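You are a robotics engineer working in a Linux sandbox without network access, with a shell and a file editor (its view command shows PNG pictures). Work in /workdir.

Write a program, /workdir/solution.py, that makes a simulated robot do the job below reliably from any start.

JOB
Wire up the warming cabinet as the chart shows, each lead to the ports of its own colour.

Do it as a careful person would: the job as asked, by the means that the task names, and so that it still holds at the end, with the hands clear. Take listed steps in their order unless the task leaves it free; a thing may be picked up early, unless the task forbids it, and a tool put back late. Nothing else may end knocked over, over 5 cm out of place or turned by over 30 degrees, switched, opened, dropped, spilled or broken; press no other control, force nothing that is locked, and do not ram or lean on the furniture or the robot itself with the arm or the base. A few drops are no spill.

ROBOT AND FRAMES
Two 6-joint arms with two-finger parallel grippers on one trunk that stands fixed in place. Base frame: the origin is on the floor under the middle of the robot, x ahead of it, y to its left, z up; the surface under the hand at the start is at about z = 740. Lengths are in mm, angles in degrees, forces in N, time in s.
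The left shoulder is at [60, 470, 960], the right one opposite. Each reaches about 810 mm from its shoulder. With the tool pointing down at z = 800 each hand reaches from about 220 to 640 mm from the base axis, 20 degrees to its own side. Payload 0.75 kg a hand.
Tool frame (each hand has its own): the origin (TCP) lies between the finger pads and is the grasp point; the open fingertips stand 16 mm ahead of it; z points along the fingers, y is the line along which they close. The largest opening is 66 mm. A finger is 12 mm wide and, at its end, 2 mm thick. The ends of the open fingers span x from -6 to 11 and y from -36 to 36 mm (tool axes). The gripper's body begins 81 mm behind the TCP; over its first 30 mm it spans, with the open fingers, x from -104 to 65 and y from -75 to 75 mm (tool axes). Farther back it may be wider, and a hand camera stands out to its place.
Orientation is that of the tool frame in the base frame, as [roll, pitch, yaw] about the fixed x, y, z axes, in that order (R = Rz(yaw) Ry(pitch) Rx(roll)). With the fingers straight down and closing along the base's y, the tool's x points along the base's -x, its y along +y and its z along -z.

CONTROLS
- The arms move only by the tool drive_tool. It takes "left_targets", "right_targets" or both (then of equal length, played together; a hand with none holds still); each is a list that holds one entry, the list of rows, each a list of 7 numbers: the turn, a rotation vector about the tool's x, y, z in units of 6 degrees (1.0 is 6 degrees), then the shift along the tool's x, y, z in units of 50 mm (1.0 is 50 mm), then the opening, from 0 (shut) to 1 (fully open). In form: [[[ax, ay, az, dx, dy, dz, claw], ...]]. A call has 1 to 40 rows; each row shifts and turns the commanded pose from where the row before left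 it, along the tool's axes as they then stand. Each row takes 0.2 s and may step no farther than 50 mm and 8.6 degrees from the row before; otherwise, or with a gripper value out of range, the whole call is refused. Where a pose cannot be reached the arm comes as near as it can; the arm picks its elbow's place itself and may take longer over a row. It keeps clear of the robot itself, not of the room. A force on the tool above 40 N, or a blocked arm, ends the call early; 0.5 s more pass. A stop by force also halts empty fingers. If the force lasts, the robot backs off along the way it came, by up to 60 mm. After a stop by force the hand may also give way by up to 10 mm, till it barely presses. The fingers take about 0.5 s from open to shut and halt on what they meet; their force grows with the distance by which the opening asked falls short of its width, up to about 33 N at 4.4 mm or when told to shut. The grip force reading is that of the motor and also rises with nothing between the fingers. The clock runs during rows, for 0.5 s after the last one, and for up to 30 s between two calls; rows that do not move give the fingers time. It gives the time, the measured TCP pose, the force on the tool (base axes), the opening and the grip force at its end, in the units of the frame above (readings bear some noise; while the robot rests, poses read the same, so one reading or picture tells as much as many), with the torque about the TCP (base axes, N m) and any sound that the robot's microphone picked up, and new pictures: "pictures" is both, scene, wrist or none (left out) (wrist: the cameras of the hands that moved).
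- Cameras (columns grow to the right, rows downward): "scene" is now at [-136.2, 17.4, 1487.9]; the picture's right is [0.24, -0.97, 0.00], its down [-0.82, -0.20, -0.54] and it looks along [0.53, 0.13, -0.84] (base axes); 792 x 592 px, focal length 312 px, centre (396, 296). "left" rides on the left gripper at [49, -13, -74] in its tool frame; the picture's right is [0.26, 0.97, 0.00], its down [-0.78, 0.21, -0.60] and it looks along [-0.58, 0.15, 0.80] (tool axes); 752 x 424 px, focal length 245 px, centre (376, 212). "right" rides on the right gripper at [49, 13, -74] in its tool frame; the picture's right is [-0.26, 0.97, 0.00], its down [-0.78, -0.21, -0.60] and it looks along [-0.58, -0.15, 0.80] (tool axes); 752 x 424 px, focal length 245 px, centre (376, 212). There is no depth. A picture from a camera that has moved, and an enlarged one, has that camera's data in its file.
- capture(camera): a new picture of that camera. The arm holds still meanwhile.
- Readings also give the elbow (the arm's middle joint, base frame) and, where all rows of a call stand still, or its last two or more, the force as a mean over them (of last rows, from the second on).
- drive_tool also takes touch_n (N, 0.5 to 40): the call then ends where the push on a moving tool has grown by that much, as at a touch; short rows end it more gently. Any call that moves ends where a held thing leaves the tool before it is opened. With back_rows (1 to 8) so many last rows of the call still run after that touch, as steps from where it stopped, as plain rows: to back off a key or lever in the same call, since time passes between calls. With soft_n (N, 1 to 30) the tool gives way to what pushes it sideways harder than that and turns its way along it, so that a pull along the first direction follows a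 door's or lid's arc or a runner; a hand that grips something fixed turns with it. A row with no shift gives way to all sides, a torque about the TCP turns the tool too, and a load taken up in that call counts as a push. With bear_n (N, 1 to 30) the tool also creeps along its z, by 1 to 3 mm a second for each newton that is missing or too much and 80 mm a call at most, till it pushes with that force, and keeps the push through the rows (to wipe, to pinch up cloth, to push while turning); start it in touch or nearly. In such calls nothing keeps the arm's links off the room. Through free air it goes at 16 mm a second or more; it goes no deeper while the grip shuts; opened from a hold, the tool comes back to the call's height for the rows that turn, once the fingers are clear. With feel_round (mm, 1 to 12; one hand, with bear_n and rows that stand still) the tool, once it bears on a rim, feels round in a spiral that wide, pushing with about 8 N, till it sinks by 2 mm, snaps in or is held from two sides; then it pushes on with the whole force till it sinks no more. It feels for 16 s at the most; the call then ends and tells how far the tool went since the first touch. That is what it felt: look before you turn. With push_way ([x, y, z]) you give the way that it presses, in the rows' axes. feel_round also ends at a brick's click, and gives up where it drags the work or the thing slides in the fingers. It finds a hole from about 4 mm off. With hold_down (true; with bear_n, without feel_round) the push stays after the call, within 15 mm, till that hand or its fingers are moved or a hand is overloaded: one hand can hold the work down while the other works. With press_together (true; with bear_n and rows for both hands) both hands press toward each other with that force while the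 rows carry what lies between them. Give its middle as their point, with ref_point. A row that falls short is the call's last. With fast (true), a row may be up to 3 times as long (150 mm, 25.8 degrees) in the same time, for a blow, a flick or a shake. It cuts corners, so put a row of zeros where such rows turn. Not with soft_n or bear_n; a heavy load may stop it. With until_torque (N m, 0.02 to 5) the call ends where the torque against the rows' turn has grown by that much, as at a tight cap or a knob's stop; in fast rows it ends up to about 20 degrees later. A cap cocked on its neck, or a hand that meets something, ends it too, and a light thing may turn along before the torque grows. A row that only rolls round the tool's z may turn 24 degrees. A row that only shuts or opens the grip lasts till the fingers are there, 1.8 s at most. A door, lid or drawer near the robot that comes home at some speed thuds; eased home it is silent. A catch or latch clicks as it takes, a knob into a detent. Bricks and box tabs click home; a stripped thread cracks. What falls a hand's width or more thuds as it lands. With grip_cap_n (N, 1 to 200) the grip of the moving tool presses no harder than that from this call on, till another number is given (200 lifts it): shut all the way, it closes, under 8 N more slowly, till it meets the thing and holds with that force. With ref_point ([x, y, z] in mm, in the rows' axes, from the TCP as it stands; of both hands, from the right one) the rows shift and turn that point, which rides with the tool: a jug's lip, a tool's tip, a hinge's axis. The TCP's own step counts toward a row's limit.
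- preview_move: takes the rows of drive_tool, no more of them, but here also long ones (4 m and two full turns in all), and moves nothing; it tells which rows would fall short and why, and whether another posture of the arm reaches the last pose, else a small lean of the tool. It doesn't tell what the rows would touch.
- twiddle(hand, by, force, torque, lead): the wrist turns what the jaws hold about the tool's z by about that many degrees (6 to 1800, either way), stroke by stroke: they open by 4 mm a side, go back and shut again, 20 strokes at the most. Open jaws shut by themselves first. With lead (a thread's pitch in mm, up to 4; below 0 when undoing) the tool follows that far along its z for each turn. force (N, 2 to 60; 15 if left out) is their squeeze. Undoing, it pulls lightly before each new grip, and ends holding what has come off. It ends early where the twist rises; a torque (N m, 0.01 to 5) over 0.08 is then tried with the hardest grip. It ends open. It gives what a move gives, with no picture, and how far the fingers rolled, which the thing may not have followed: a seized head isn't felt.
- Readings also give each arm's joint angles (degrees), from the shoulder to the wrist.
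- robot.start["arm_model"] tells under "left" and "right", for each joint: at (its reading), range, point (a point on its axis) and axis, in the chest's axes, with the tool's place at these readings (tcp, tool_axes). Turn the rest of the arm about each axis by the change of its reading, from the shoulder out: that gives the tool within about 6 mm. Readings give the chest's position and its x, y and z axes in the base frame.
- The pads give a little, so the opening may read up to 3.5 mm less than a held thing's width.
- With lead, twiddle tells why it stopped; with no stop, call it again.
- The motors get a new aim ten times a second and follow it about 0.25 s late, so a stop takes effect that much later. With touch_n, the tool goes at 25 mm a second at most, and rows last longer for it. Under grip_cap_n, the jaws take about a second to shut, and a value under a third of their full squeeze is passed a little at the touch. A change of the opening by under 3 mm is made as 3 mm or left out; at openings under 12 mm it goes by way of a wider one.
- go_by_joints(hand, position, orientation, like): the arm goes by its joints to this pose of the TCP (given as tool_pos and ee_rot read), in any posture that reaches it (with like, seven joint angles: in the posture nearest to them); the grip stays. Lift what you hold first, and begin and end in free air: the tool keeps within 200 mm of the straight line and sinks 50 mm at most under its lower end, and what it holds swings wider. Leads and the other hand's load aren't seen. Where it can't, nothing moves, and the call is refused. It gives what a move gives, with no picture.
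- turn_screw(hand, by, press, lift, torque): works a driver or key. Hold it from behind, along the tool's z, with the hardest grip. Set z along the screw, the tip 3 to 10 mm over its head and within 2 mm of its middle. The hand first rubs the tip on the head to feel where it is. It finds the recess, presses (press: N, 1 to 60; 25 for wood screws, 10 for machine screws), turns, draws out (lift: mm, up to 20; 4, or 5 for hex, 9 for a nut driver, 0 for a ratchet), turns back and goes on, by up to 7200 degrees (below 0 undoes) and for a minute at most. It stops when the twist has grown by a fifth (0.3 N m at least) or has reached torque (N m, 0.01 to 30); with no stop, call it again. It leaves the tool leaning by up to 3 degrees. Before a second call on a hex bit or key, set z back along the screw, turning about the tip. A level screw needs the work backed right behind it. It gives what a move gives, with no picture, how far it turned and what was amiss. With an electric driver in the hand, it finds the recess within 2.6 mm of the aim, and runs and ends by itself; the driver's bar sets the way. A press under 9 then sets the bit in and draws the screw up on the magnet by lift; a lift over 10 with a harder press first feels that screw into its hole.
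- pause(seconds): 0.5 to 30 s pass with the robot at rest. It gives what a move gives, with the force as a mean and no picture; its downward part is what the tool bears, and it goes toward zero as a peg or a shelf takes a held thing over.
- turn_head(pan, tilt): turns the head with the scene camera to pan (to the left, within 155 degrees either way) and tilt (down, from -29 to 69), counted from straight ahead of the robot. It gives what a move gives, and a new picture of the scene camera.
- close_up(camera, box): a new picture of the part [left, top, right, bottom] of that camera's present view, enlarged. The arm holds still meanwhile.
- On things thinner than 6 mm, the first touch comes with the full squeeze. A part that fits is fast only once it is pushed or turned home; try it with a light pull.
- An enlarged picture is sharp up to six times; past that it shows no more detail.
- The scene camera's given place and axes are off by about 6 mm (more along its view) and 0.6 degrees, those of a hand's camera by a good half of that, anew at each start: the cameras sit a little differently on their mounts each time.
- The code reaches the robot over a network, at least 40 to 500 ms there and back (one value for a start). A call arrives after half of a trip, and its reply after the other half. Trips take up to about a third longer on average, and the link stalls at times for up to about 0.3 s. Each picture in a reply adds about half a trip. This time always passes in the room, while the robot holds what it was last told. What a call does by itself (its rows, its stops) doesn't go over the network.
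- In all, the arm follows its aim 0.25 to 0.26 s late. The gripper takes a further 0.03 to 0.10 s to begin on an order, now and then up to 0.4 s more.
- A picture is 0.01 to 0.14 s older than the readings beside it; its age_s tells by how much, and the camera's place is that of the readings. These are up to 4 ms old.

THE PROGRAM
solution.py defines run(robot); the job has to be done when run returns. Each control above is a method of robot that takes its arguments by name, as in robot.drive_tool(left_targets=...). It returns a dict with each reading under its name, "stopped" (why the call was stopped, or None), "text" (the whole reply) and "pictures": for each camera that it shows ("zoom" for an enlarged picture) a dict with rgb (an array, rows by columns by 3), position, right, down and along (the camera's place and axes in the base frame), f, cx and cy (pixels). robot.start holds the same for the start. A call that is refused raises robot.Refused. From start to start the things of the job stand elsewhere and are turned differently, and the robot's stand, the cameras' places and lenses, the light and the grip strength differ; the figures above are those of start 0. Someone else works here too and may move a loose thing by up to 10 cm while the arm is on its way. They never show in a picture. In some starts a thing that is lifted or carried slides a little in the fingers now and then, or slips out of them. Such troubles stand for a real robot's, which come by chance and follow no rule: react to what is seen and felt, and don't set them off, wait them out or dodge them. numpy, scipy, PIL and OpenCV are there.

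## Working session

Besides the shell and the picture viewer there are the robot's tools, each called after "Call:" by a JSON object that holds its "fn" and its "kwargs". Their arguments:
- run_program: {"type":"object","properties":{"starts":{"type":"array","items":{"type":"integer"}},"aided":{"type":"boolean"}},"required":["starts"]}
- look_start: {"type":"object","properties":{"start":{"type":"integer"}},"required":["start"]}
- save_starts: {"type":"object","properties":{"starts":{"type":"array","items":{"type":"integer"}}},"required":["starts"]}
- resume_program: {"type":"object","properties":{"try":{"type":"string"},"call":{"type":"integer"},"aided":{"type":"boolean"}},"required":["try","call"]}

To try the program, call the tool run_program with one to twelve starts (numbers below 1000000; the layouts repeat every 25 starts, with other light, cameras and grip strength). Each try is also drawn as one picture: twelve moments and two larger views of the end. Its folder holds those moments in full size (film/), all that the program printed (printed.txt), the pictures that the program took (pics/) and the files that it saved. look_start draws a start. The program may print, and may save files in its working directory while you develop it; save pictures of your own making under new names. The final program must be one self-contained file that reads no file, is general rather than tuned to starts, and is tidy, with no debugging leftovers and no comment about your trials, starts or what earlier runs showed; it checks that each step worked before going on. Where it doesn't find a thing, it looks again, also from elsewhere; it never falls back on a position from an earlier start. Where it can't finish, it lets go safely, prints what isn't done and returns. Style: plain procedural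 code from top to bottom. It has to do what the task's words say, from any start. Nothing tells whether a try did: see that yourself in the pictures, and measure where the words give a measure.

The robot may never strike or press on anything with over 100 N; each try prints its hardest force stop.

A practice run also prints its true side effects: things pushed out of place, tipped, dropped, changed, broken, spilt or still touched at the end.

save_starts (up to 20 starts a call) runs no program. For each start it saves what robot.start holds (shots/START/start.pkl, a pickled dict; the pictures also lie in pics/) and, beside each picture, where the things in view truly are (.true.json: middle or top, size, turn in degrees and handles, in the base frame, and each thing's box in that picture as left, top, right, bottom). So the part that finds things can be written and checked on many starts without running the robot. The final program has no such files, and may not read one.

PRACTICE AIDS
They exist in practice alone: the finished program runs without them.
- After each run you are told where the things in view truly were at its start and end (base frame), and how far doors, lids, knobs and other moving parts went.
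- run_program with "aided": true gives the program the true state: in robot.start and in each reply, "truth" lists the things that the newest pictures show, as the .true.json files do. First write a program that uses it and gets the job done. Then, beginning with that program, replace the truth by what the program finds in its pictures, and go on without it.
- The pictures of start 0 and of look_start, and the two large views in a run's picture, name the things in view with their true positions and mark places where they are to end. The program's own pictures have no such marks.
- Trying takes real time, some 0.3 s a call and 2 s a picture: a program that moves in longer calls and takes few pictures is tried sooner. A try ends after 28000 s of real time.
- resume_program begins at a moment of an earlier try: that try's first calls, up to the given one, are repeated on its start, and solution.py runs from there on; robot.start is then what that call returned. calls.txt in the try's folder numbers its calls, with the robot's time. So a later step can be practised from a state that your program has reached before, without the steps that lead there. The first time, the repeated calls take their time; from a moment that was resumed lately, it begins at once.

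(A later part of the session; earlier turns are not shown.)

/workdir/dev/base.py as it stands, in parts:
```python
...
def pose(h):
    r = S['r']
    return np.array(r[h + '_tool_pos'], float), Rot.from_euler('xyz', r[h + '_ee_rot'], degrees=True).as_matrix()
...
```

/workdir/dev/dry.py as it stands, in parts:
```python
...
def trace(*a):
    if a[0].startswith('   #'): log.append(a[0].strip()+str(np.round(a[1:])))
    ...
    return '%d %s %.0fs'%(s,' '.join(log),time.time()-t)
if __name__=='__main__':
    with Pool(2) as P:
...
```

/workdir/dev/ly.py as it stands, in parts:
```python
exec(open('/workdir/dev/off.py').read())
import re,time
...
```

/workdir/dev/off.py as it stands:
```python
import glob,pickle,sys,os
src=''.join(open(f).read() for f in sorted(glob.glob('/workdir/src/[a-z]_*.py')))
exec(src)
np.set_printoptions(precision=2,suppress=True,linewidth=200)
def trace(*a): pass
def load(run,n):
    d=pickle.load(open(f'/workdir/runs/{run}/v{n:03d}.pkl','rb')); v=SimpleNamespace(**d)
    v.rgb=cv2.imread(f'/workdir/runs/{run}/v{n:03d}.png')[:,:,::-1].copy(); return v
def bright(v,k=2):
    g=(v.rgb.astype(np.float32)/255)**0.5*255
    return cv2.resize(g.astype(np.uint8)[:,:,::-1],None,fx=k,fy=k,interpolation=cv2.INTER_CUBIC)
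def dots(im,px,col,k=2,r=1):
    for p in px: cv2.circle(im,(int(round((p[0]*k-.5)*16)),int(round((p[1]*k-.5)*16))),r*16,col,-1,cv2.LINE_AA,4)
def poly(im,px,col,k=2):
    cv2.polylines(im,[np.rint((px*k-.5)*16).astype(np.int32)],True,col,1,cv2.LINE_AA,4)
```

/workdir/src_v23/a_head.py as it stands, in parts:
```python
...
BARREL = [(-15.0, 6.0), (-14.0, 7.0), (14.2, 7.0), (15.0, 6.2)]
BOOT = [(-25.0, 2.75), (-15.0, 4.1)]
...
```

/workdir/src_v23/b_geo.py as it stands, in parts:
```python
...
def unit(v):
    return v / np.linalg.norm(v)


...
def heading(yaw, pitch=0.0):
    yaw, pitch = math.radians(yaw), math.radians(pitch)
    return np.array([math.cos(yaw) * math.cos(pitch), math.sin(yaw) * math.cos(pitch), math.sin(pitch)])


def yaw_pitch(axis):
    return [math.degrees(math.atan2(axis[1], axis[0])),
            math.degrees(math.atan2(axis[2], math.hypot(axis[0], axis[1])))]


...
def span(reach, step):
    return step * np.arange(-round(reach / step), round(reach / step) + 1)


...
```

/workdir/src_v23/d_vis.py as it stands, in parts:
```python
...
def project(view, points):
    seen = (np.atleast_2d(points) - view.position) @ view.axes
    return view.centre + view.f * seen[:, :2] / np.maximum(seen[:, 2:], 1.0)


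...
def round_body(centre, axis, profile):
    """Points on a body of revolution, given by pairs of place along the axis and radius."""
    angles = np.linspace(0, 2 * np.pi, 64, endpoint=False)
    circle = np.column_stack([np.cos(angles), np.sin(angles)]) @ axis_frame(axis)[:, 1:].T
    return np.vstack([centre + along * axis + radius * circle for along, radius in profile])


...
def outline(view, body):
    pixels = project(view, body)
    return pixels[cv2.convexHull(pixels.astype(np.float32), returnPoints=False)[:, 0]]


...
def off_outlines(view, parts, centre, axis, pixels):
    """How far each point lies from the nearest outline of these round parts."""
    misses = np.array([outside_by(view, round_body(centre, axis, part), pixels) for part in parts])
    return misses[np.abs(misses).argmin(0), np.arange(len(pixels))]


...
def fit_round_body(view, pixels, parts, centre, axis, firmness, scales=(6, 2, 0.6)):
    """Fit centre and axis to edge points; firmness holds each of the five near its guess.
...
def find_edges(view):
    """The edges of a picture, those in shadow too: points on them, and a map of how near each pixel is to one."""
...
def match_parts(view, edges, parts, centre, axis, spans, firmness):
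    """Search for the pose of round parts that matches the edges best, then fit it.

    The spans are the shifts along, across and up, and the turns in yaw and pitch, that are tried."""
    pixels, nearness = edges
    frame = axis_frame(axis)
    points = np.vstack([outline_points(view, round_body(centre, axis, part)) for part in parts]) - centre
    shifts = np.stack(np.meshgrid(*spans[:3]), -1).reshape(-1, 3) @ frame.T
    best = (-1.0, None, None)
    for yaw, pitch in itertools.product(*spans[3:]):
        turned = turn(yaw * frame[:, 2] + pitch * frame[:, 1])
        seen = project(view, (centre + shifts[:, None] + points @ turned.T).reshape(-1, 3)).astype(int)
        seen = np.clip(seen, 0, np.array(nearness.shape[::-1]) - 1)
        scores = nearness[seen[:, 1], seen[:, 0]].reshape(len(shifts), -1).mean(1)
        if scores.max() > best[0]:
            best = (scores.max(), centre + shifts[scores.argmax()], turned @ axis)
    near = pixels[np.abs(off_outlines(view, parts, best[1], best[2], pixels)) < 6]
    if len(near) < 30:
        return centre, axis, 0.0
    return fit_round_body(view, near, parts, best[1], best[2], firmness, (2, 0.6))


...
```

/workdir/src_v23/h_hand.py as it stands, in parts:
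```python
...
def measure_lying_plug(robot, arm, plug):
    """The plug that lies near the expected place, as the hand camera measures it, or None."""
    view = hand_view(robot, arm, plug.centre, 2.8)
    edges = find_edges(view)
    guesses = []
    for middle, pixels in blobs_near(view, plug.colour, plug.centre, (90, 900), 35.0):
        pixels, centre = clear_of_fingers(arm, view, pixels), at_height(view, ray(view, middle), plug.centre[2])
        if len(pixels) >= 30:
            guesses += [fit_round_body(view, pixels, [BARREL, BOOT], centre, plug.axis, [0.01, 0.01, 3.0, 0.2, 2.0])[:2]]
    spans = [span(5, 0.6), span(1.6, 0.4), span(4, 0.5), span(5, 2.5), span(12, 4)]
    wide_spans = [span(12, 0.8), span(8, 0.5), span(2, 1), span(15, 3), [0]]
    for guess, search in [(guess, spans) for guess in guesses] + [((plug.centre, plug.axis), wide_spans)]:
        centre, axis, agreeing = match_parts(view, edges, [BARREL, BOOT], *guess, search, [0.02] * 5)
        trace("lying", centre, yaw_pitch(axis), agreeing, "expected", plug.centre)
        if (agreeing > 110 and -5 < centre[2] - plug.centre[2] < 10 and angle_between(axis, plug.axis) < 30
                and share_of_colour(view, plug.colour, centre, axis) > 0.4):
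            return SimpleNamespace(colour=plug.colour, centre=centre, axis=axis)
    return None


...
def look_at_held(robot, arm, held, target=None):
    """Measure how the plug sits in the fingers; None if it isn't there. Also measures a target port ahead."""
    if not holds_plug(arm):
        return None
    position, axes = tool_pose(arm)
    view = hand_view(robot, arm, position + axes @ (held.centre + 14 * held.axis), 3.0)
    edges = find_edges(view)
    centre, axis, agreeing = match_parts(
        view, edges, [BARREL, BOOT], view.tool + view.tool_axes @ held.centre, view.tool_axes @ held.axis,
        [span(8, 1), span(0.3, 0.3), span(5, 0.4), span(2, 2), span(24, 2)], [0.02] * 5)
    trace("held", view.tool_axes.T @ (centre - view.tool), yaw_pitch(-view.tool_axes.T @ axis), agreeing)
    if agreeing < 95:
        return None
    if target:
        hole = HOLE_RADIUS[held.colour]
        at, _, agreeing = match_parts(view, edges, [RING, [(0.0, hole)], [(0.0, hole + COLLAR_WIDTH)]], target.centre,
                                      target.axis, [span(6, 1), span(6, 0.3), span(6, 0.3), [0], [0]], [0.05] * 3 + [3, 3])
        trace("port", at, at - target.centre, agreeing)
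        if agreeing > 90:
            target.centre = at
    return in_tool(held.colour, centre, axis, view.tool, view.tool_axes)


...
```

View /tmp/a.png

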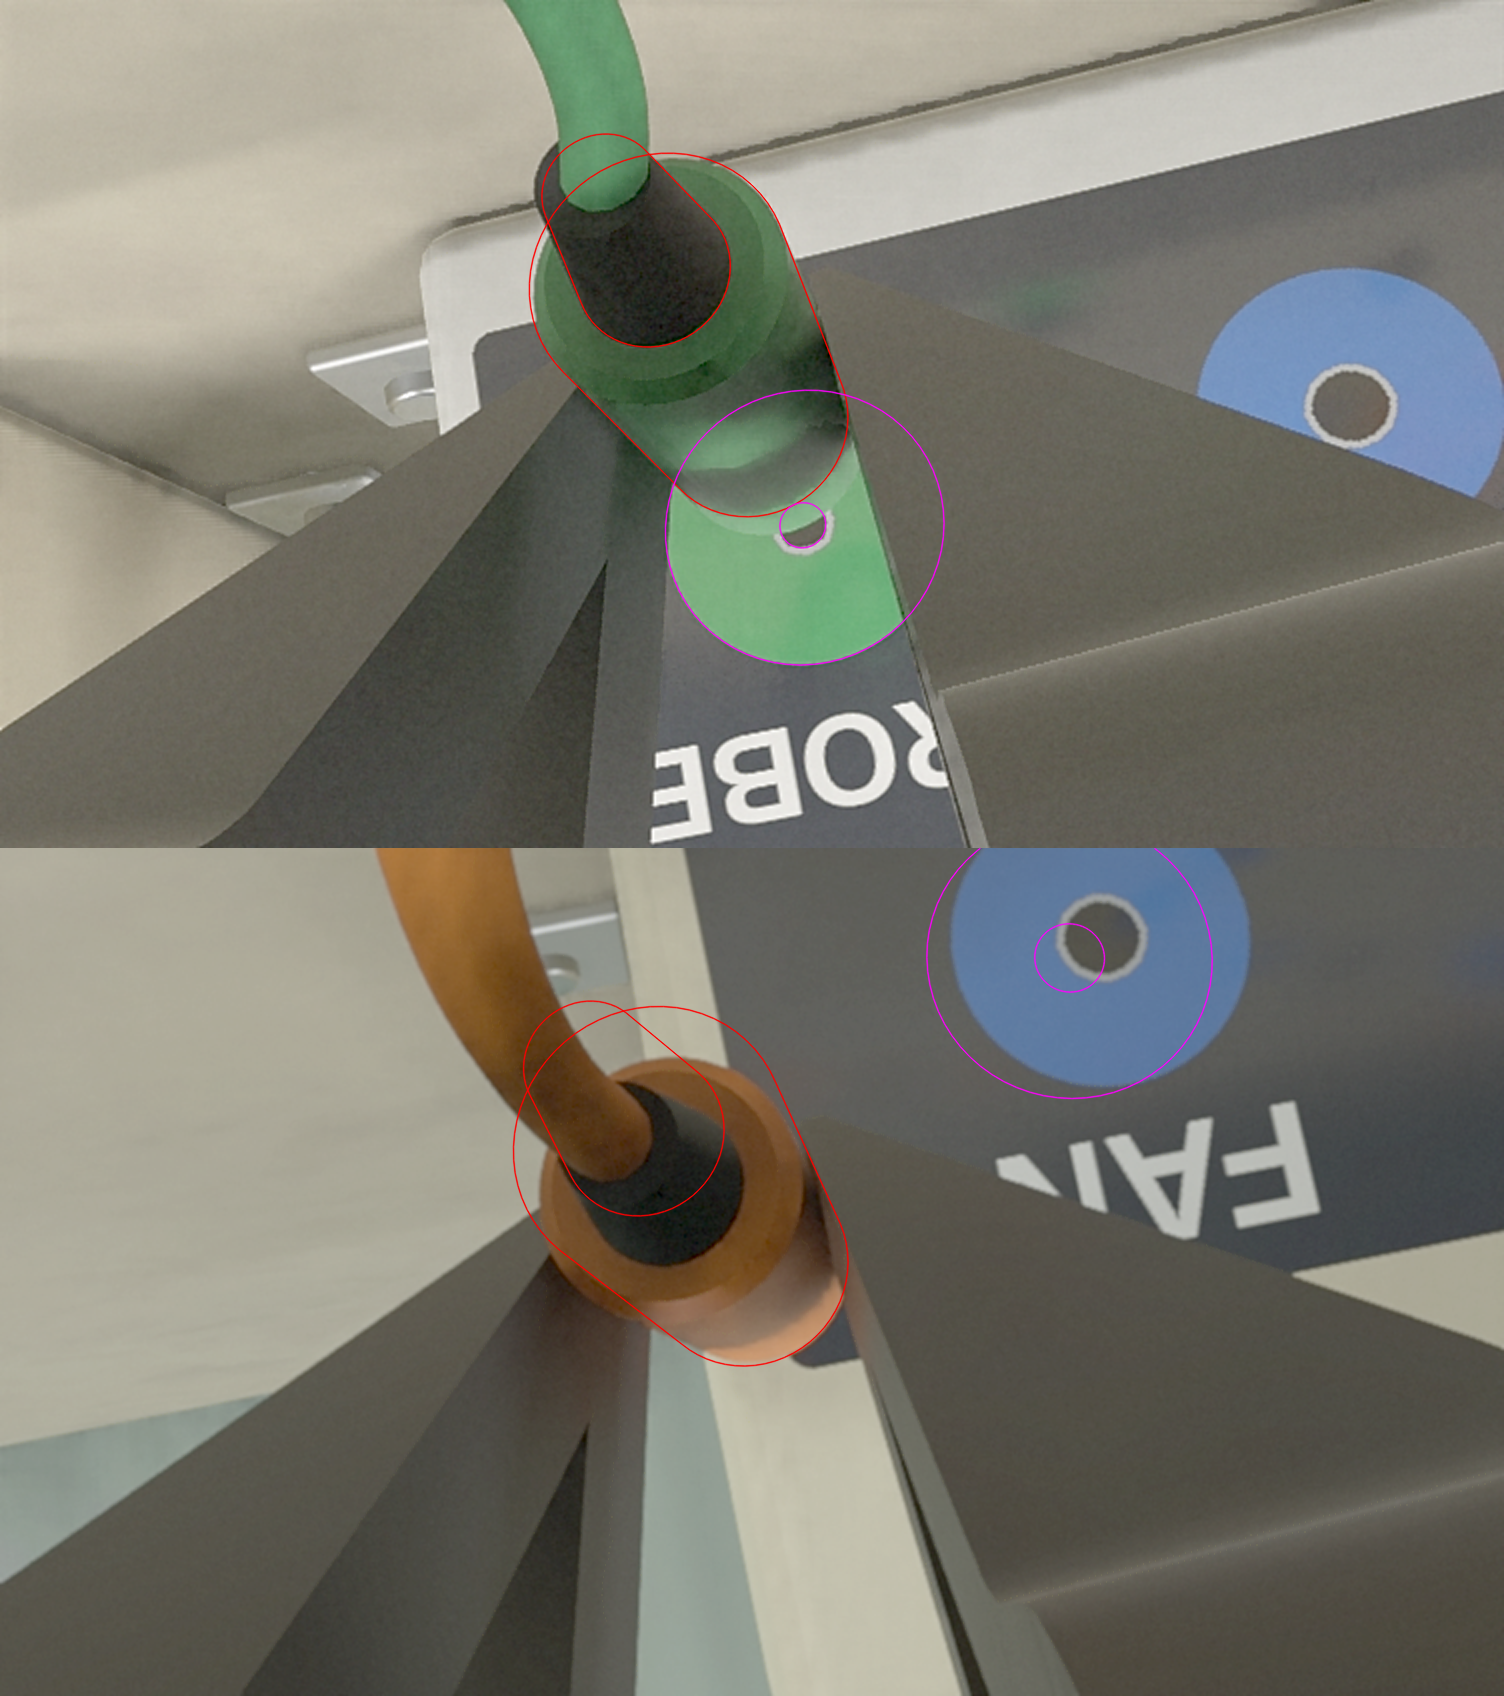

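```bash
cd /workdir && python - <<'EOF'
import glob,re,numpy as np
np.set_printoptions(precision=2,suppress=True,linewidth=220)
def nums(l): return [float(x) for x in re.findall(r'-?\d+\.?\d*',l)]
H=[];P=[];names=[]
for run in sorted(glob.glob('runs/02[0-3]*')):
    L=open(run+'/trace.txt').read().split('\n')
    for i,l in enumerate(L):
        if l.startswith('PLAN'): col=l.split()[1]
        if l.startswith('held'):
            H.append(nums(l)); names.append((run[5:],L[i-1].split()[1],col))
            if L[i+1].startswith('port'): P.append(nums(L[i+1])[3:]+[H[-1][4],len(H)-1])
H=np.array(H);P=np.array(P)
print(len(H),np.percentile(H,[0,2,10,50,90,98,100],axis=0))
print(len(P),np.percentile(P,[0,2,10,50,90,98,100],axis=0))
for h,n in zip(H,names):
    if h[5]<128: print(n,h)
print()
for p in P:
    if p[3]<115 or abs(p[0])>2.5 or np.abs(p[1:3]).max()>2: print(names[int(p[5])],p[:5])
EOF
```

```text
520 [[  1.63  -0.79   8.72  -4.43 -71.18  34.89]
 [  3.94  -0.41   9.57  -1.24 -46.1  101.66]
 [  4.65  -0.1   10.4   -0.57 -40.7  129.34]
 [  6.     0.01  11.1    0.02 -30.62 157.15]
 [  7.35   0.13  12.08   0.97 -29.54 169.89]
 [  8.12   0.25  13.43   2.89 -19.71 176.48]
 [  9.2    0.62  17.89   6.    -7.5  188.2 ]]
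253 [[ -8.06  -5.27  -2.84  43.12 -50.26   1.  ]
 [ -1.53  -1.19  -1.64  61.69 -45.39  11.08]
 [ -0.66  -0.66  -0.96  96.01 -40.24  50.4 ]
 [  0.19  -0.02  -0.05 150.51 -30.62 252.  ]
 [  1.21   0.79   0.69 164.98 -29.76 471.6 ]
 [  7.53   1.18   1.21 171.71 -25.25 509.92]
 [  9.49   3.54   6.74 178.99 -13.74 519.  ]]
('020_start10', '33', 'red') [  4.5   -0.14  10.2   -0.57 -35.2  118.8 ]
('021_start13', '22', 'blue') [  6.19   0.    13.14   0.05 -34.52 103.74]
('021_start13', '23', 'blue') [  6.88   0.06  11.27   1.43 -34.13 110.85]
('021_start17', '37', 'orange') [  7.23  -0.25  15.24   5.87 -71.18  34.89]
('021_start17', '43', 'orange') [  8.08  -0.25  11.7    1.02 -39.53 107.56]
('021_start17', '44', 'orange') [  7.86  -0.25  11.4    1.17 -38.32 108.71]
('021_start21', '17', 'green') [  5.95   0.06  10.4    0.39 -31.19 123.35]
('022_start12', '26', 'red') [  8.33   0.48  11.77  -3.04 -35.33 115.84]
('022_start12', '31', 'green') [  6.5   -0.53  11.06   2.54 -42.3  105.07]
('022_start12', '32', 'green') [  7.02  -0.46  10.49   2.81 -43.01 107.05]
('022_start12', '33', 'green') [  6.81  -0.67  11.11   3.32 -43.25 102.01]
('022_start12', '34', 'green') [  6.76  -0.67  11.13   3.33 -43.11 103.75]
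('022_start12', '35', 'green') [  6.84  -0.65  11.11   3.24 -43.28 107.84]
('022_start12', '36', 'green') [  6.84  -0.6   11.01   3.06 -43.08 111.35]
('022_start12', '37', 'green') [  6.8   -0.58  11.07   2.83 -43.01 102.79]
('022_start12', '43', 'blue') [  5.72  -0.39  11.07   3.24 -43.83  92.77]
('022_start12', '45', 'green') [  8.26  -0.23  11.88   1.73 -35.2  109.54]
('022_start12', '46', 'green') [  7.86  -0.33  11.85   1.84 -33.69 109.85]
('022_start14', '29', 'blue') [  9.2   -0.    10.44   2.71 -38.68 114.3 ]
('022_start14', '30', 'blue') [  9.18   0.05  10.19   2.52 -38.22 119.16]
('022_start14', '32', 'green') [  7.21  -0.21  10.66   2.45 -39.63 104.46]
('022_start14', '33', 'green') [  7.27  -0.38  10.89   3.12 -40.05 108.32]
('022_start17', '39', 'blue') [  5.24  -0.25  11.59   2.25 -53.9  113.19]
('022_start17', '47', 'red') [  5.61   0.15  10.37  -0.56  -8.94 119.47]
('022_start17', '49', 'blue') [  2.98  -0.43  13.69   3.2  -43.17  99.61]
('022_start17', '59', 'blue') [  6.36  -0.22  10.42   2.59 -44.67 111.22]
('022_start17', '63', 'red') [  5.42   0.04  10.89  -0.14  -9.16 117.72]
('022_start19', '19', 'blue') [  8.16   0.02  10.96   1.55 -33.17 123.61]
('022_start19', '22', 'blue') [  9.2   -0.27  13.45   2.07 -21.86 111.38]
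('022_start20', '36', 'green') [  5.65   0.    11.47  -0.17 -40.88 118.07]
('022_start21', '16', 'red') [  5.65   0.38  12.98  -2.12 -32.33 118.42]
('022_start21', '17', 'red') [  5.47   0.23  12.57  -1.17 -30.93 125.59]
('022_start21', '20', 'blue') [  8.44  -0.3   13.41   2.46 -41.26  90.1 ]
('022_start21', '38', 'blue') [  5.5   -0.25  12.49   1.92 -45.99  84.96]
('022_start21', '41', 'blue') [  6.42  -0.14  10.62   1.78 -34.45 114.39]
('022_start24', '35', 'blue') [  6.99  -0.21  13.05  -0.92 -45.37  99.68]
('022_start24', '46', 'red') [  6.02   0.24  11.19  -2.85 -44.76  98.18]
('022_start24', '54', 'orange') [  3.39   0.56  14.19  -4.43 -47.07 104.01]
('022_start24', '55', 'orange') [  2.49   0.62  14.89  -4.13 -45.34  98.42]
('022_start24', '63', 'red') [  4.33  -0.06  11.09   0.42 -49.74 111.55]
('023_start12', '31', 'blue') [  7.6   -0.55  12.99   2.28 -34.81 111.48]
('023_start12', '32', 'blue') [  7.75  -0.37  12.     1.97 -33.81 107.14]
('023_start12', '35', 'orange') [  6.13  -0.31  10.64   2.71 -38.73 110.24]
('023_start14', '38', 'blue') [  6.63  -0.33  11.3    3.32 -49.01 103.81]
('023_start14', '39', 'blue') [  6.35  -0.79  11.41   6.   -48.07  97.29]
('023_start21', '20', 'green') [  3.95   0.05  11.44   0.42 -31.   123.27]
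('023_start21', '33', 'blue') [  4.33   0.54  14.35  -1.56 -34.01 101.45]
('023_start23', '40', 'orange') [  6.74  -0.58  10.49   2.93 -44.35  98.75]
('023_start24', '23', 'orange') [  7.34   0.29  11.99  -2.11 -33.12 111.31]
('023_start24', '24', 'orange') [  7.6    0.21  11.57  -1.9  -33.4  123.87]
('023_start24', '35', 'orange') [  7.65  -0.21  11.21   1.96 -34.34 117.27]

('020_start1', '17', 'red') [  7.51   1.54  -0.7   83.64 -45.28]
('020_start10', '33', 'red') [  1.2   -0.07  -0.46 114.62 -35.2 ]
('020_start10', '34', 'red') [ -1.54  -0.13   0.48 113.35 -35.96]
('021_start12', '20', 'orange') [ -0.83  -0.7   -0.27 110.2  -45.24]
('021_start14', '32', 'blue') [ -0.14   0.38  -0.32 113.76 -35.28]
('021_start19', '33', 'blue') [  5.73  -1.48   0.04  81.75 -45.39]
('021_start19', '34', 'blue') [  1.21  -0.58   0.45  93.25 -50.26]
('021_start19', '37', 'orange') [  9.49  -1.07  -0.39  81.71 -45.24]
('021_start22', '20', 'blue') [  3.12   0.03  -1.17 113.65 -30.39]
('021_start23', '33', 'blue') [  7.58  -1.19  -1.64  85.42 -44.64]
('021_start23', '36', 'orange') [  1.27  -0.07  -1.2  100.4  -44.62]
('022_start12', '27', 'red') [  7.85   0.58  -2.84  92.59 -29.33]
('022_start12', '28', 'red') [ -8.06  -0.91   2.   118.81 -22.41]
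('022_start12', '32', 'green') [  0.93  -0.34  -0.64 103.93 -43.01]
('022_start12', '33', 'green') [  3.08  -0.53  -0.53  57.25 -43.25]
('022_start12', '34', 'green') [ -4.49   0.69   0.68  70.46 -43.11]
('022_start12', '35', 'green') [  3.69  -5.27  -2.26  43.47 -43.28]
('022_start12', '36', 'green') [  3.66  -0.71  -0.4   75.73 -43.08]
('022_start12', '37', 'green') [  7.87  -1.15  -1.05  67.49 -43.01]
('022_start12', '46', 'green') [  7.53  -1.41  -2.42  76.54 -33.69]
('022_start14', '21', 'blue') [  0.22   0.14  -0.22 113.34 -30.1 ]
('022_start14', '30', 'blue') [  0.83  -0.23  -0.32  93.23 -38.22]
('022_start14', '33', 'green') [  1.69  -0.32  -0.83  97.83 -40.05]
('022_start19', '20', 'blue') [  7.24  -0.84  -1.53  95.56 -33.74]
('022_start19', '21', 'blue') [  8.2   -1.74  -2.38  69.91 -29.36]
('022_start19', '22', 'blue') [ -0.65  -0.11  -0.17  71.9  -21.86]
('022_start24', '36', 'blue') [  7.5   -1.07  -0.61  72.08 -40.21]
('022_start24', '55', 'orange') [ -4.04   2.53   2.08  51.12 -45.34]
('023_start14', '18', 'red') [ -1.4    3.42   2.72  43.12 -37.1 ]
('023_start14', '19', 'red') [  3.17   3.54   6.74  45.15 -13.74]
('023_start14', '22', 'green') [  1.45  -0.02  -0.59 105.7  -30.4 ]
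('023_start14', '39', 'blue') [  7.22  -0.75  -0.48  69.76 -48.07]
('023_start14', '42', 'orange') [  1.14   0.28  -0.    94.31 -45.68]
('023_start23', '35', 'blue') [  6.76  -0.94  -1.8   94.64 -44.95]
('023_start23', '36', 'blue') [  4.08  -0.8   -0.25  61.45 -38.8 ]
('023_start23', '37', 'blue') [ -6.97   0.93   0.94  93.59 -31.45]
('023_start23', '40', 'orange') [  0.33   0.18  -0.96  85.84 -44.35]
('023_start24', '36', 'orange') [  5.51  -0.72  -0.96  98.78 -29.9 ]
('023_start24', '37', 'orange') [ -5.15   0.33   1.22 155.43 -25.02]
```

```bash
cd /workdir && cat > dev/hd.py <<'EOF'
exec(open('/workdir/dev/off.py').read())
import re,time
from multiprocessing import Pool
def nums(l): return [float(x) for x in re.findall(r'-?\d+\.?\d*',l)]
def held_cases(pat='runs/02[0-3]*'):
    C=[]
    for run in sorted(glob.glob('/workdir/'+pat)):
        L=open(run+'/trace.txt').read().split('\n')
        for i,l in enumerate(L):
            if l.startswith('PLAN'): col=l.split()[1]; tilt=float(l.split()[4]); prev=None
            if l.startswith('held'):
                h=nums(l); C.append(dict(run=os.path.basename(run),n=int(L[i-1].split()[1]),col=col,tilt=tilt,h=np.array(h),prev=prev,port=nums(L[i+1]) if L[i+1].startswith('port') else None)); prev=np.array(h)
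    return C
def show(c,fits):
    v=load(c['run'],c['n']); im=bright(v); e=find_edges(v); dots(im,e[0],(0,255,255),r=1)
    for h,col in zip(fits,[(0,0,255),(255,0,0),(255,0,255)]):
        ce=v.tool+v.tool_axes@h[:3]; ax=-v.tool_axes@heading(*h[3:5])
        for part in (BARREL,BOOT): poly(im,outline(v,round_body(ce,ax,part)),col)
    m=project(v,ce)[0]*2; x=int(np.clip(m[0]-330,0,im.shape[1]-660))
    im=im[:700,x:x+660].copy(); cv2.putText(im,'%s v%d'%(c['run'],c['n']),(5,690),0,0.8,(255,255,255),2); return im
def multi(c):
    v=load(c['run'],c['n']); e=find_edges(v); h=c['h']; out=[]
    for dx in (-1.5,0,1.5):
      for dp in (-3,0,3):
        ce=v.tool+v.tool_axes@np.array([h[0],0,h[2]]); ax=-v.tool_axes@heading(0,h[4]+dp)
        ce2,ax2,g=match_parts(v,e,[BARREL,BOOT],ce+dx*ax,ax,[span(.5,.5),[0],span(1.5,.25),[0],span(1,1)],[0.02]*5)
        out.append(np.r_[v.tool_axes.T@(ce2-v.tool),yaw_pitch(-v.tool_axes.T@ax2),g])
    return c,max(out,key=lambda o:o[5])
if __name__=='__main__':
    C=[c for c in held_cases() if c['h'][5]<120][::2]
    with Pool(2) as P: R=P.map(multi,C)
    for c,o in R: print(c['run'],c['n'],c['col'],c['h'],'->',o)
    ims=[show(c,[c['h'],o]) for c,o in R[2:20:3]]
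    cv2.imwrite('/tmp/a.png',np.vstack([np.hstack(ims[:3]),np.hstack(ims[3:6])]))
EOF
time python dev/hd.py
```

```text
020_start10 33 red [  4.5   -0.14  10.2   -0.57 -35.2  118.8 ] -> [  4.48  -0.07  10.53  -0.78 -35.69 120.03]
021_start13 23 blue [  6.88   0.06  11.27   1.43 -34.13 110.85] -> [  5.86   0.19  11.32   0.15 -30.47 147.45]
021_start17 43 orange [  8.08  -0.25  11.7    1.02 -39.53 107.56] -> [  6.66   0.03  11.09  -0.62 -33.44 154.03]
022_start12 26 red [  8.33   0.48  11.77  -3.04 -35.33 115.84] -> [  7.04  -0.04  10.88  -0.33 -29.29 158.93]
022_start12 32 green [  7.02  -0.46  10.49   2.81 -43.01 107.05] -> [  6.3    0.05  10.01   0.   -39.8  140.49]
022_start12 34 green [  6.76  -0.67  11.13   3.33 -43.11 103.75] -> [  6.3    0.03  10.04   0.01 -39.74 137.66]
022_start12 36 green [  6.84  -0.6   11.01   3.06 -43.08 111.35] -> [  6.32   0.04  10.03  -0.08 -39.64 142.07]
022_start12 43 blue [  5.72  -0.39  11.07   3.24 -43.83  92.77] -> [  4.45   0.05  11.25   0.04 -40.03 134.53]
022_start12 46 green [  7.86  -0.33  11.85   1.84 -33.69 109.85] -> [  6.79  -0.05  12.05  -0.15 -30.15 143.06]
022_start14 30 blue [  9.18   0.05  10.19   2.52 -38.22 119.16] -> [  8.24   0.2   10.55   0.79 -35.57 152.41]
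022_start14 33 green [  7.27  -0.38  10.89   3.12 -40.05 108.32] -> [  7.12   0.23   9.84   0.51 -37.88 135.5 ]
022_start17 47 red [  5.61   0.15  10.37  -0.56  -8.94 119.47] -> [  5.61   0.14  10.38  -0.51  -8.96 119.07]
022_start17 59 blue [  6.36  -0.22  10.42   2.59 -44.67 111.22] -> [  5.15   0.03  10.39   0.71 -40.49 144.63]
022_start19 22 blue [  9.2   -0.27  13.45   2.07 -21.86 111.38] -> [  9.89  -0.2   13.01   1.4  -19.56 126.2 ]
022_start21 16 red [  5.65   0.38  12.98  -2.12 -32.33 118.42] -> [  5.42   0.04  12.26  -0.71 -30.24 160.32]
022_start21 38 blue [  5.5   -0.25  12.49   1.92 -45.99  84.96] -> [  4.5    0.11  11.43   0.37 -40.85 142.57]
022_start24 35 blue [  6.99  -0.21  13.05  -0.92 -45.37  99.68] -> [  6.52  -0.01  10.98  -0.89 -40.2  143.48]
022_start24 54 orange [  3.39   0.56  14.19  -4.43 -47.07 104.01] -> [  1.41   0.08  14.32  -0.81 -40.9  112.91]
022_start24 63 red [  4.33  -0.06  11.09   0.42 -49.74 111.55] -> [  4.38  -0.06  11.01   0.41 -49.74 114.91]
023_start12 32 blue [  7.75  -0.37  12.     1.97 -33.81 107.14] -> [  6.71  -0.    11.95  -0.13 -29.95 134.24]
023_start14 38 blue [  6.63  -0.33  11.3    3.32 -49.01 103.81] -> [  6.09   0.19  10.22   1.01 -45.21 144.4 ]
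023_start21 33 blue [  4.33   0.54  14.35  -1.56 -34.01 101.45] -> [  3.79   0.04  13.4    0.55 -30.46 142.  ]
023_start24 23 orange [  7.34   0.29  11.99  -2.11 -33.12 111.31] -> [  6.89  -0.01  11.18  -0.74 -30.17 161.93]
real	0m12.676s
user	0m22.606s
sys	0m0.371s
```

View /tmp/a.png

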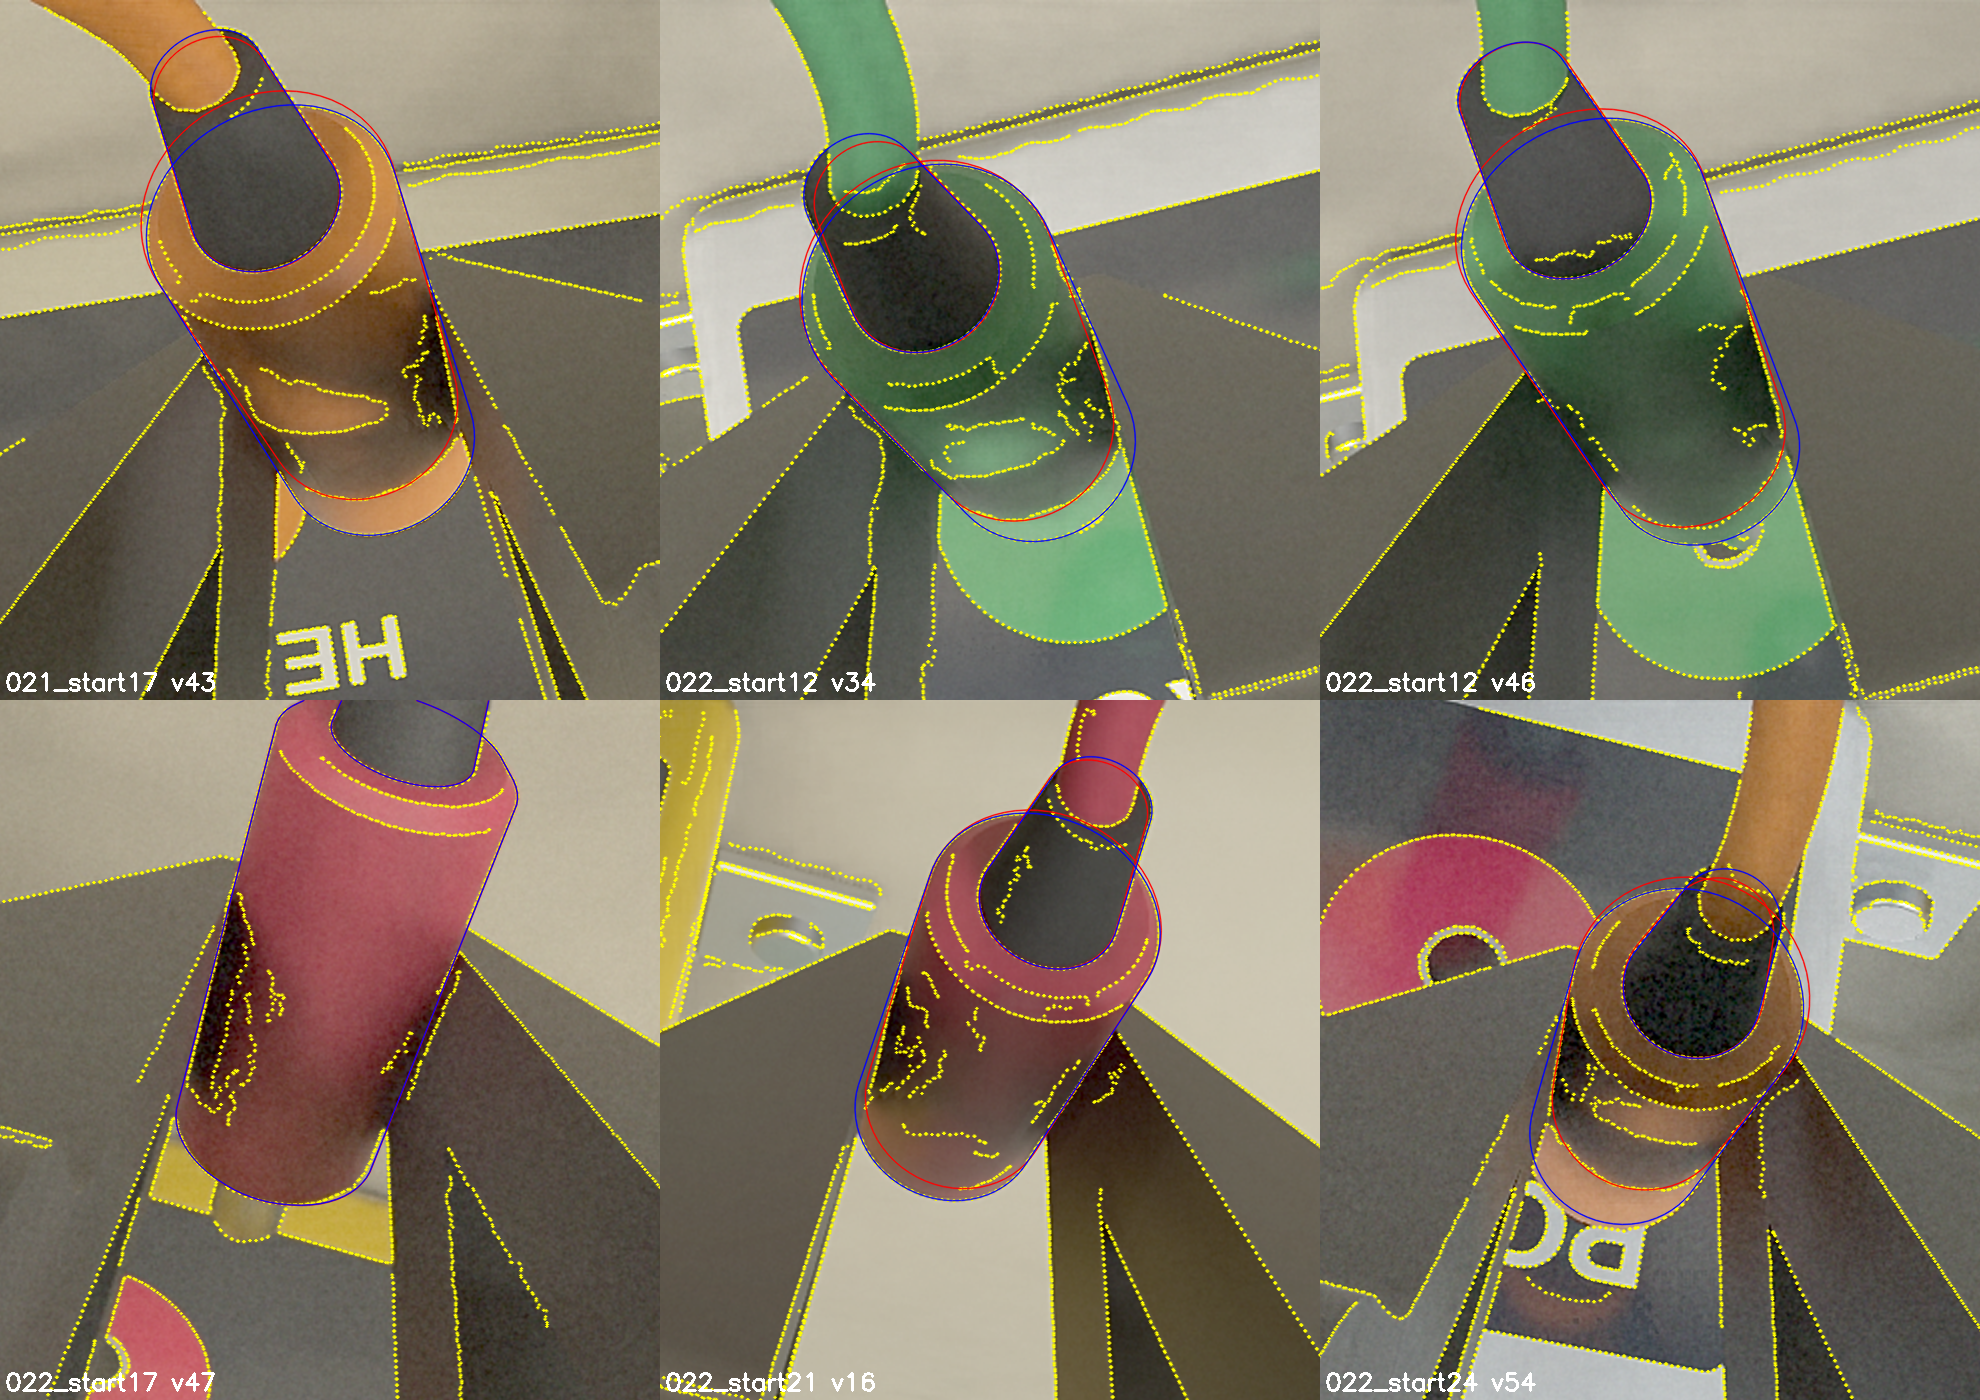

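```bash
cd /workdir && python - <<'EOF'
def sub(path, old, new):
    s=open(path).read()
    assert s.count(old)==1, (path, old, s.count(old))
    open(path,'w').write(s.replace(old,new))
d='src/d_vis.py'
sub(d,'''    """Search for the pose of round parts that matches the edges best, then fit it.
''','''    """Search for the poses of round parts that match the edges well, fit them and give the best.
''')
sub(d,'''    best = (-1.0, None, None)
''','''    poses, fits = [], [(centre, axis, 0.0)]
''')
sub(d,'''        if scores.max() > best[0]:
            best = (scores.max(), centre + shifts[scores.argmax()], turned @ axis)
    near = pixels[np.abs(off_outlines(view, parts, best[1], best[2], pixels)) < 6]
    if len(near) < 30:
        return centre, axis, 0.0
    return fit_round_body(view, near, parts, best[1], best[2], firmness, (2, 0.6))
''','''        poses.append((scores.max(), centre + shifts[scores.argmax()], turned @ axis))
    for _, *pose in sorted(poses, key=lambda pose: -pose[0])[:6]:
        near = pixels[np.abs(off_outlines(view, parts, *pose, pixels)) < 6]
        if len(near) >= 30:
            fits.append(fit_round_body(view, near, parts, *pose, firmness, (2, 0.6)))
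    return max(fits, key=lambda fit: fit[2])
''')
h='src/h_hand.py'
sub(h,'''        [span(8, 1), span(0.3, 0.3), span(5, 0.4), span(2, 2), span(24, 2)], [0.02] * 5)''','''        [span(8, 0.7), [0], span(5, 0.3), [0], span(24, 2)], [0.02] * 5)''')
sub(h,'''    centre, axis, agreeing = match_parts(
        view, edges, [BARREL, BOOT], view.tool + view.tool_axes @ held.centre, view.tool_axes @ held.axis,
''','''    centre, axis, agreeing = match_parts(
        view, edges, [BARREL, BOOT], view.tool + view.tool_axes @ (held.centre * [1, 0, 1]),
        view.tool_axes @ unit(held.axis * [1, 0, 1]),
''')
sub(h,'''[span(6, 1), span(6, 0.3), span(6, 0.3), [0], [0]], [0.05] * 3 + [3, 3])''','''[span(2.4, 0.8), span(6, 0.3), span(6, 0.3), [0], [0]], [0.5, 0.05, 0.05, 3, 3])''')
EOF
cat > dev/hd2.py <<'EOF'
exec(open('/workdir/dev/hd.py').read().split("if __name__")[0])
def one(c):
    v=load(c['run'],c['n']); globals()['hand_view']=lambda *a: v; globals()['tool_pose']=lambda a:(v.tool,v.tool_axes)
    got={}; globals()['trace']=lambda k,*a: got.__setitem__(k,np.hstack(a))
    held=SimpleNamespace(colour=c['col'],centre=np.array([6.2,0,10.7]),axis=-heading(0,-c['tilt']))
    tg=None
    if c['port']: p=np.array(c['port']); tg=SimpleNamespace(centre=p[:3]-p[3:6],axis=heading(0))
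    t=time.time(); look_at_held(None,SimpleNamespace(opening=0,gap=12.5),held,tg)
    return c,got,time.time()-t
if __name__=='__main__':
    C=[c for i,c in enumerate(held_cases()) if c['h'][5]<135 or (c['port'] and c['port'][6]<125) or i%5==0]
    with Pool(2) as P: R=P.map(one,C)
    for c,g,t in R:
        if g['held'][5]<128 or g['held'][5]<c['h'][5]-5: print('H',c['run'],c['n'],c['col'],c['h'],'->',g['held'])
    for c,g,t in R:
        if 'port' in g and (g['port'][6]<115 or abs(g['port'][3:6]).max()>2): print('P',c['run'],c['n'],c['col'],c['tilt'],np.array(c['port'][3:]),'->',g['port'][3:])
    print(len(R),np.mean([r[2] for r in R]))
EOF
time python dev/hd2.py
```

```text
H 020_start10 33 red [  4.5   -0.14  10.2   -0.57 -35.2  118.8 ] -> [  4.49  -0.13  10.24  -0.57 -35.26 118.4 ]
H 021_start17 37 orange [  7.23  -0.25  15.24   5.87 -71.18  34.89] -> [  7.9   -0.19  14.82   5.39 -69.16  36.31]
H 021_start21 17 green [  5.95   0.06  10.4    0.39 -31.19 123.35] -> [  5.95   0.06  10.39   0.39 -31.2  122.97]
H 022_start14 32 green [  7.21  -0.21  10.66   2.45 -39.63 104.46] -> [  7.04   0.17  10.01   0.76 -37.95 125.  ]
H 022_start17 47 red [  5.61   0.15  10.37  -0.56  -8.94 119.47] -> [  5.61   0.15  10.37  -0.54  -8.95 119.06]
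H 022_start17 63 red [  5.42   0.04  10.89  -0.14  -9.16 117.72] -> [  5.43   0.03  10.88  -0.09  -9.17 118.11]
H 022_start19 22 blue [  9.2   -0.27  13.45   2.07 -21.86 111.38] -> [  9.3   -0.14  12.79   1.42 -21.89 103.98]
H 022_start20 36 green [  5.65   0.    11.47  -0.17 -40.88 118.07] -> [  5.65   0.01  11.49  -0.2  -40.93 115.94]
H 022_start24 63 red [  4.33  -0.06  11.09   0.42 -49.74 111.55] -> [  4.35  -0.06  11.06   0.42 -49.74 112.38]
H 023_start21 20 green [  3.95   0.05  11.44   0.42 -31.   123.27] -> [  3.95   0.04  11.45   0.44 -31.02 123.28]
P 020_start1 17 red 45.0 [ 7.51  1.54 -0.7  83.64] -> [  0.08   0.82   0.19 104.06]
P 021_start12 20 orange 45.0 [ -0.83  -0.7   -0.27 110.2 ] -> [ -0.87  -0.69  -0.26 110.74]
P 021_start14 32 blue 35.0 [ -0.14   0.38  -0.32 113.76] -> [ -0.1    0.37  -0.33 114.36]
P 021_start19 33 blue 45.0 [ 5.73 -1.48  0.04 81.75] -> [ 0.46 -0.79  0.56 95.28]
P 021_start19 34 blue 45.0 [ 1.21 -0.58  0.45 93.25] -> [ 0.61 -0.51  0.51 94.69]
P 021_start19 37 orange 45.0 [ 9.49 -1.07 -0.39 81.71] -> [  0.66  -0.39   0.32 101.44]
P 021_start23 33 blue 45.0 [ 7.58 -1.19 -1.64 85.42] -> [-0.82  0.02 -0.86 95.23]
P 021_start23 36 orange 45.0 [  1.27  -0.07  -1.2  100.4 ] -> [  0.61   0.03  -1.12 102.73]
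P 022_start12 27 red 30.0 [ 7.85  0.58 -2.84 92.59] -> [ 5.45  0.36 -2.12 89.71]
P 022_start12 28 red 30.0 [ -8.06  -0.91   2.   118.81] -> [ -4.57  -0.27   0.62 101.41]
P 022_start12 32 green 40.0 [  0.93  -0.34  -0.64 103.93] -> [  1.21  -0.37  -0.69 105.37]
P 022_start12 33 green 40.0 [ 3.08 -0.53 -0.53 57.25] -> [ 1.15 -0.28 -0.25 57.63]
P 022_start12 34 green 40.0 [-4.49  0.69  0.68 70.46] -> [ 1.37 -0.17 -0.21 77.98]
P 022_start12 35 green 40.0 [ 3.69 -5.27 -2.26 43.47] -> [ 2.88 -5.15 -1.95 42.59]
P 022_start12 36 green 40.0 [ 3.66 -0.71 -0.4  75.73] -> [ 2.74 -0.61 -0.28 78.3 ]
P 022_start12 37 green 40.0 [ 7.87 -1.15 -1.05 67.49] -> [-0.52 -0.16  0.06 71.95]
P 022_start12 46 green 30.0 [ 7.53 -1.41 -2.42 76.54] -> [ 1.91 -0.71 -0.99 84.3 ]
P 022_start14 21 blue 30.0 [  0.22   0.14  -0.22 113.34] -> [  0.27   0.13  -0.24 113.96]
P 022_start14 30 blue 35.0 [ 0.83 -0.23 -0.32 93.23] -> [ 0.73 -0.21 -0.3  93.15]
P 022_start14 33 green 40.0 [ 1.69 -0.32 -0.83 97.83] -> [ 1.39 -0.26 -0.77 98.2 ]
P 022_start19 21 blue 30.0 [ 8.2  -1.74 -2.38 69.91] -> [ 2.08 -0.76 -0.85 77.49]
P 022_start19 22 blue 30.0 [-0.65 -0.11 -0.17 71.9 ] -> [-0.53 -0.13 -0.21 70.76]
P 022_start24 36 blue 40.0 [ 7.5  -1.07 -0.61 72.08] -> [ 3.8  -0.59 -0.15 70.19]
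P 022_start24 55 orange 40.0 [-4.04  2.53  2.08 51.12] -> [ 1.76 -0.36  0.25 65.28]
P 023_start14 18 red 30.0 [-1.4   3.42  2.72 43.12] -> [-4.11  4.55  6.67 49.09]
P 023_start14 19 red 30.0 [ 3.17  3.54  6.74 45.15] -> [ 2.81  3.21  6.2  50.34]
P 023_start14 22 green 30.0 [  1.45  -0.02  -0.59 105.7 ] -> [  1.37  -0.    -0.56 105.04]
P 023_start14 39 blue 45.0 [ 7.22 -0.75 -0.48 69.76] -> [-0.6   0.61  0.1  73.66]
P 023_start14 42 orange 40.0 [ 1.14  0.28 -0.   94.31] -> [ 0.77  0.35  0.04 94.61]
P 023_start23 35 blue 45.0 [ 6.76 -0.94 -1.8  94.64] -> [ 0.49 -0.02 -1.2  96.98]
P 023_start23 36 blue 45.0 [ 4.08 -0.8  -0.25 61.45] -> [ 1.14 -0.15  0.16 66.16]
P 023_start23 37 blue 45.0 [-6.97  0.93  0.94 93.59] -> [-1.63  0.02 -0.06 75.55]
P 023_start23 40 orange 40.0 [ 0.33  0.18 -0.96 85.84] -> [ 0.17  0.21 -0.94 85.72]
176 1.605575289238583
real	2m23.270s
user	4m10.090s
sys	0m4.273s
```

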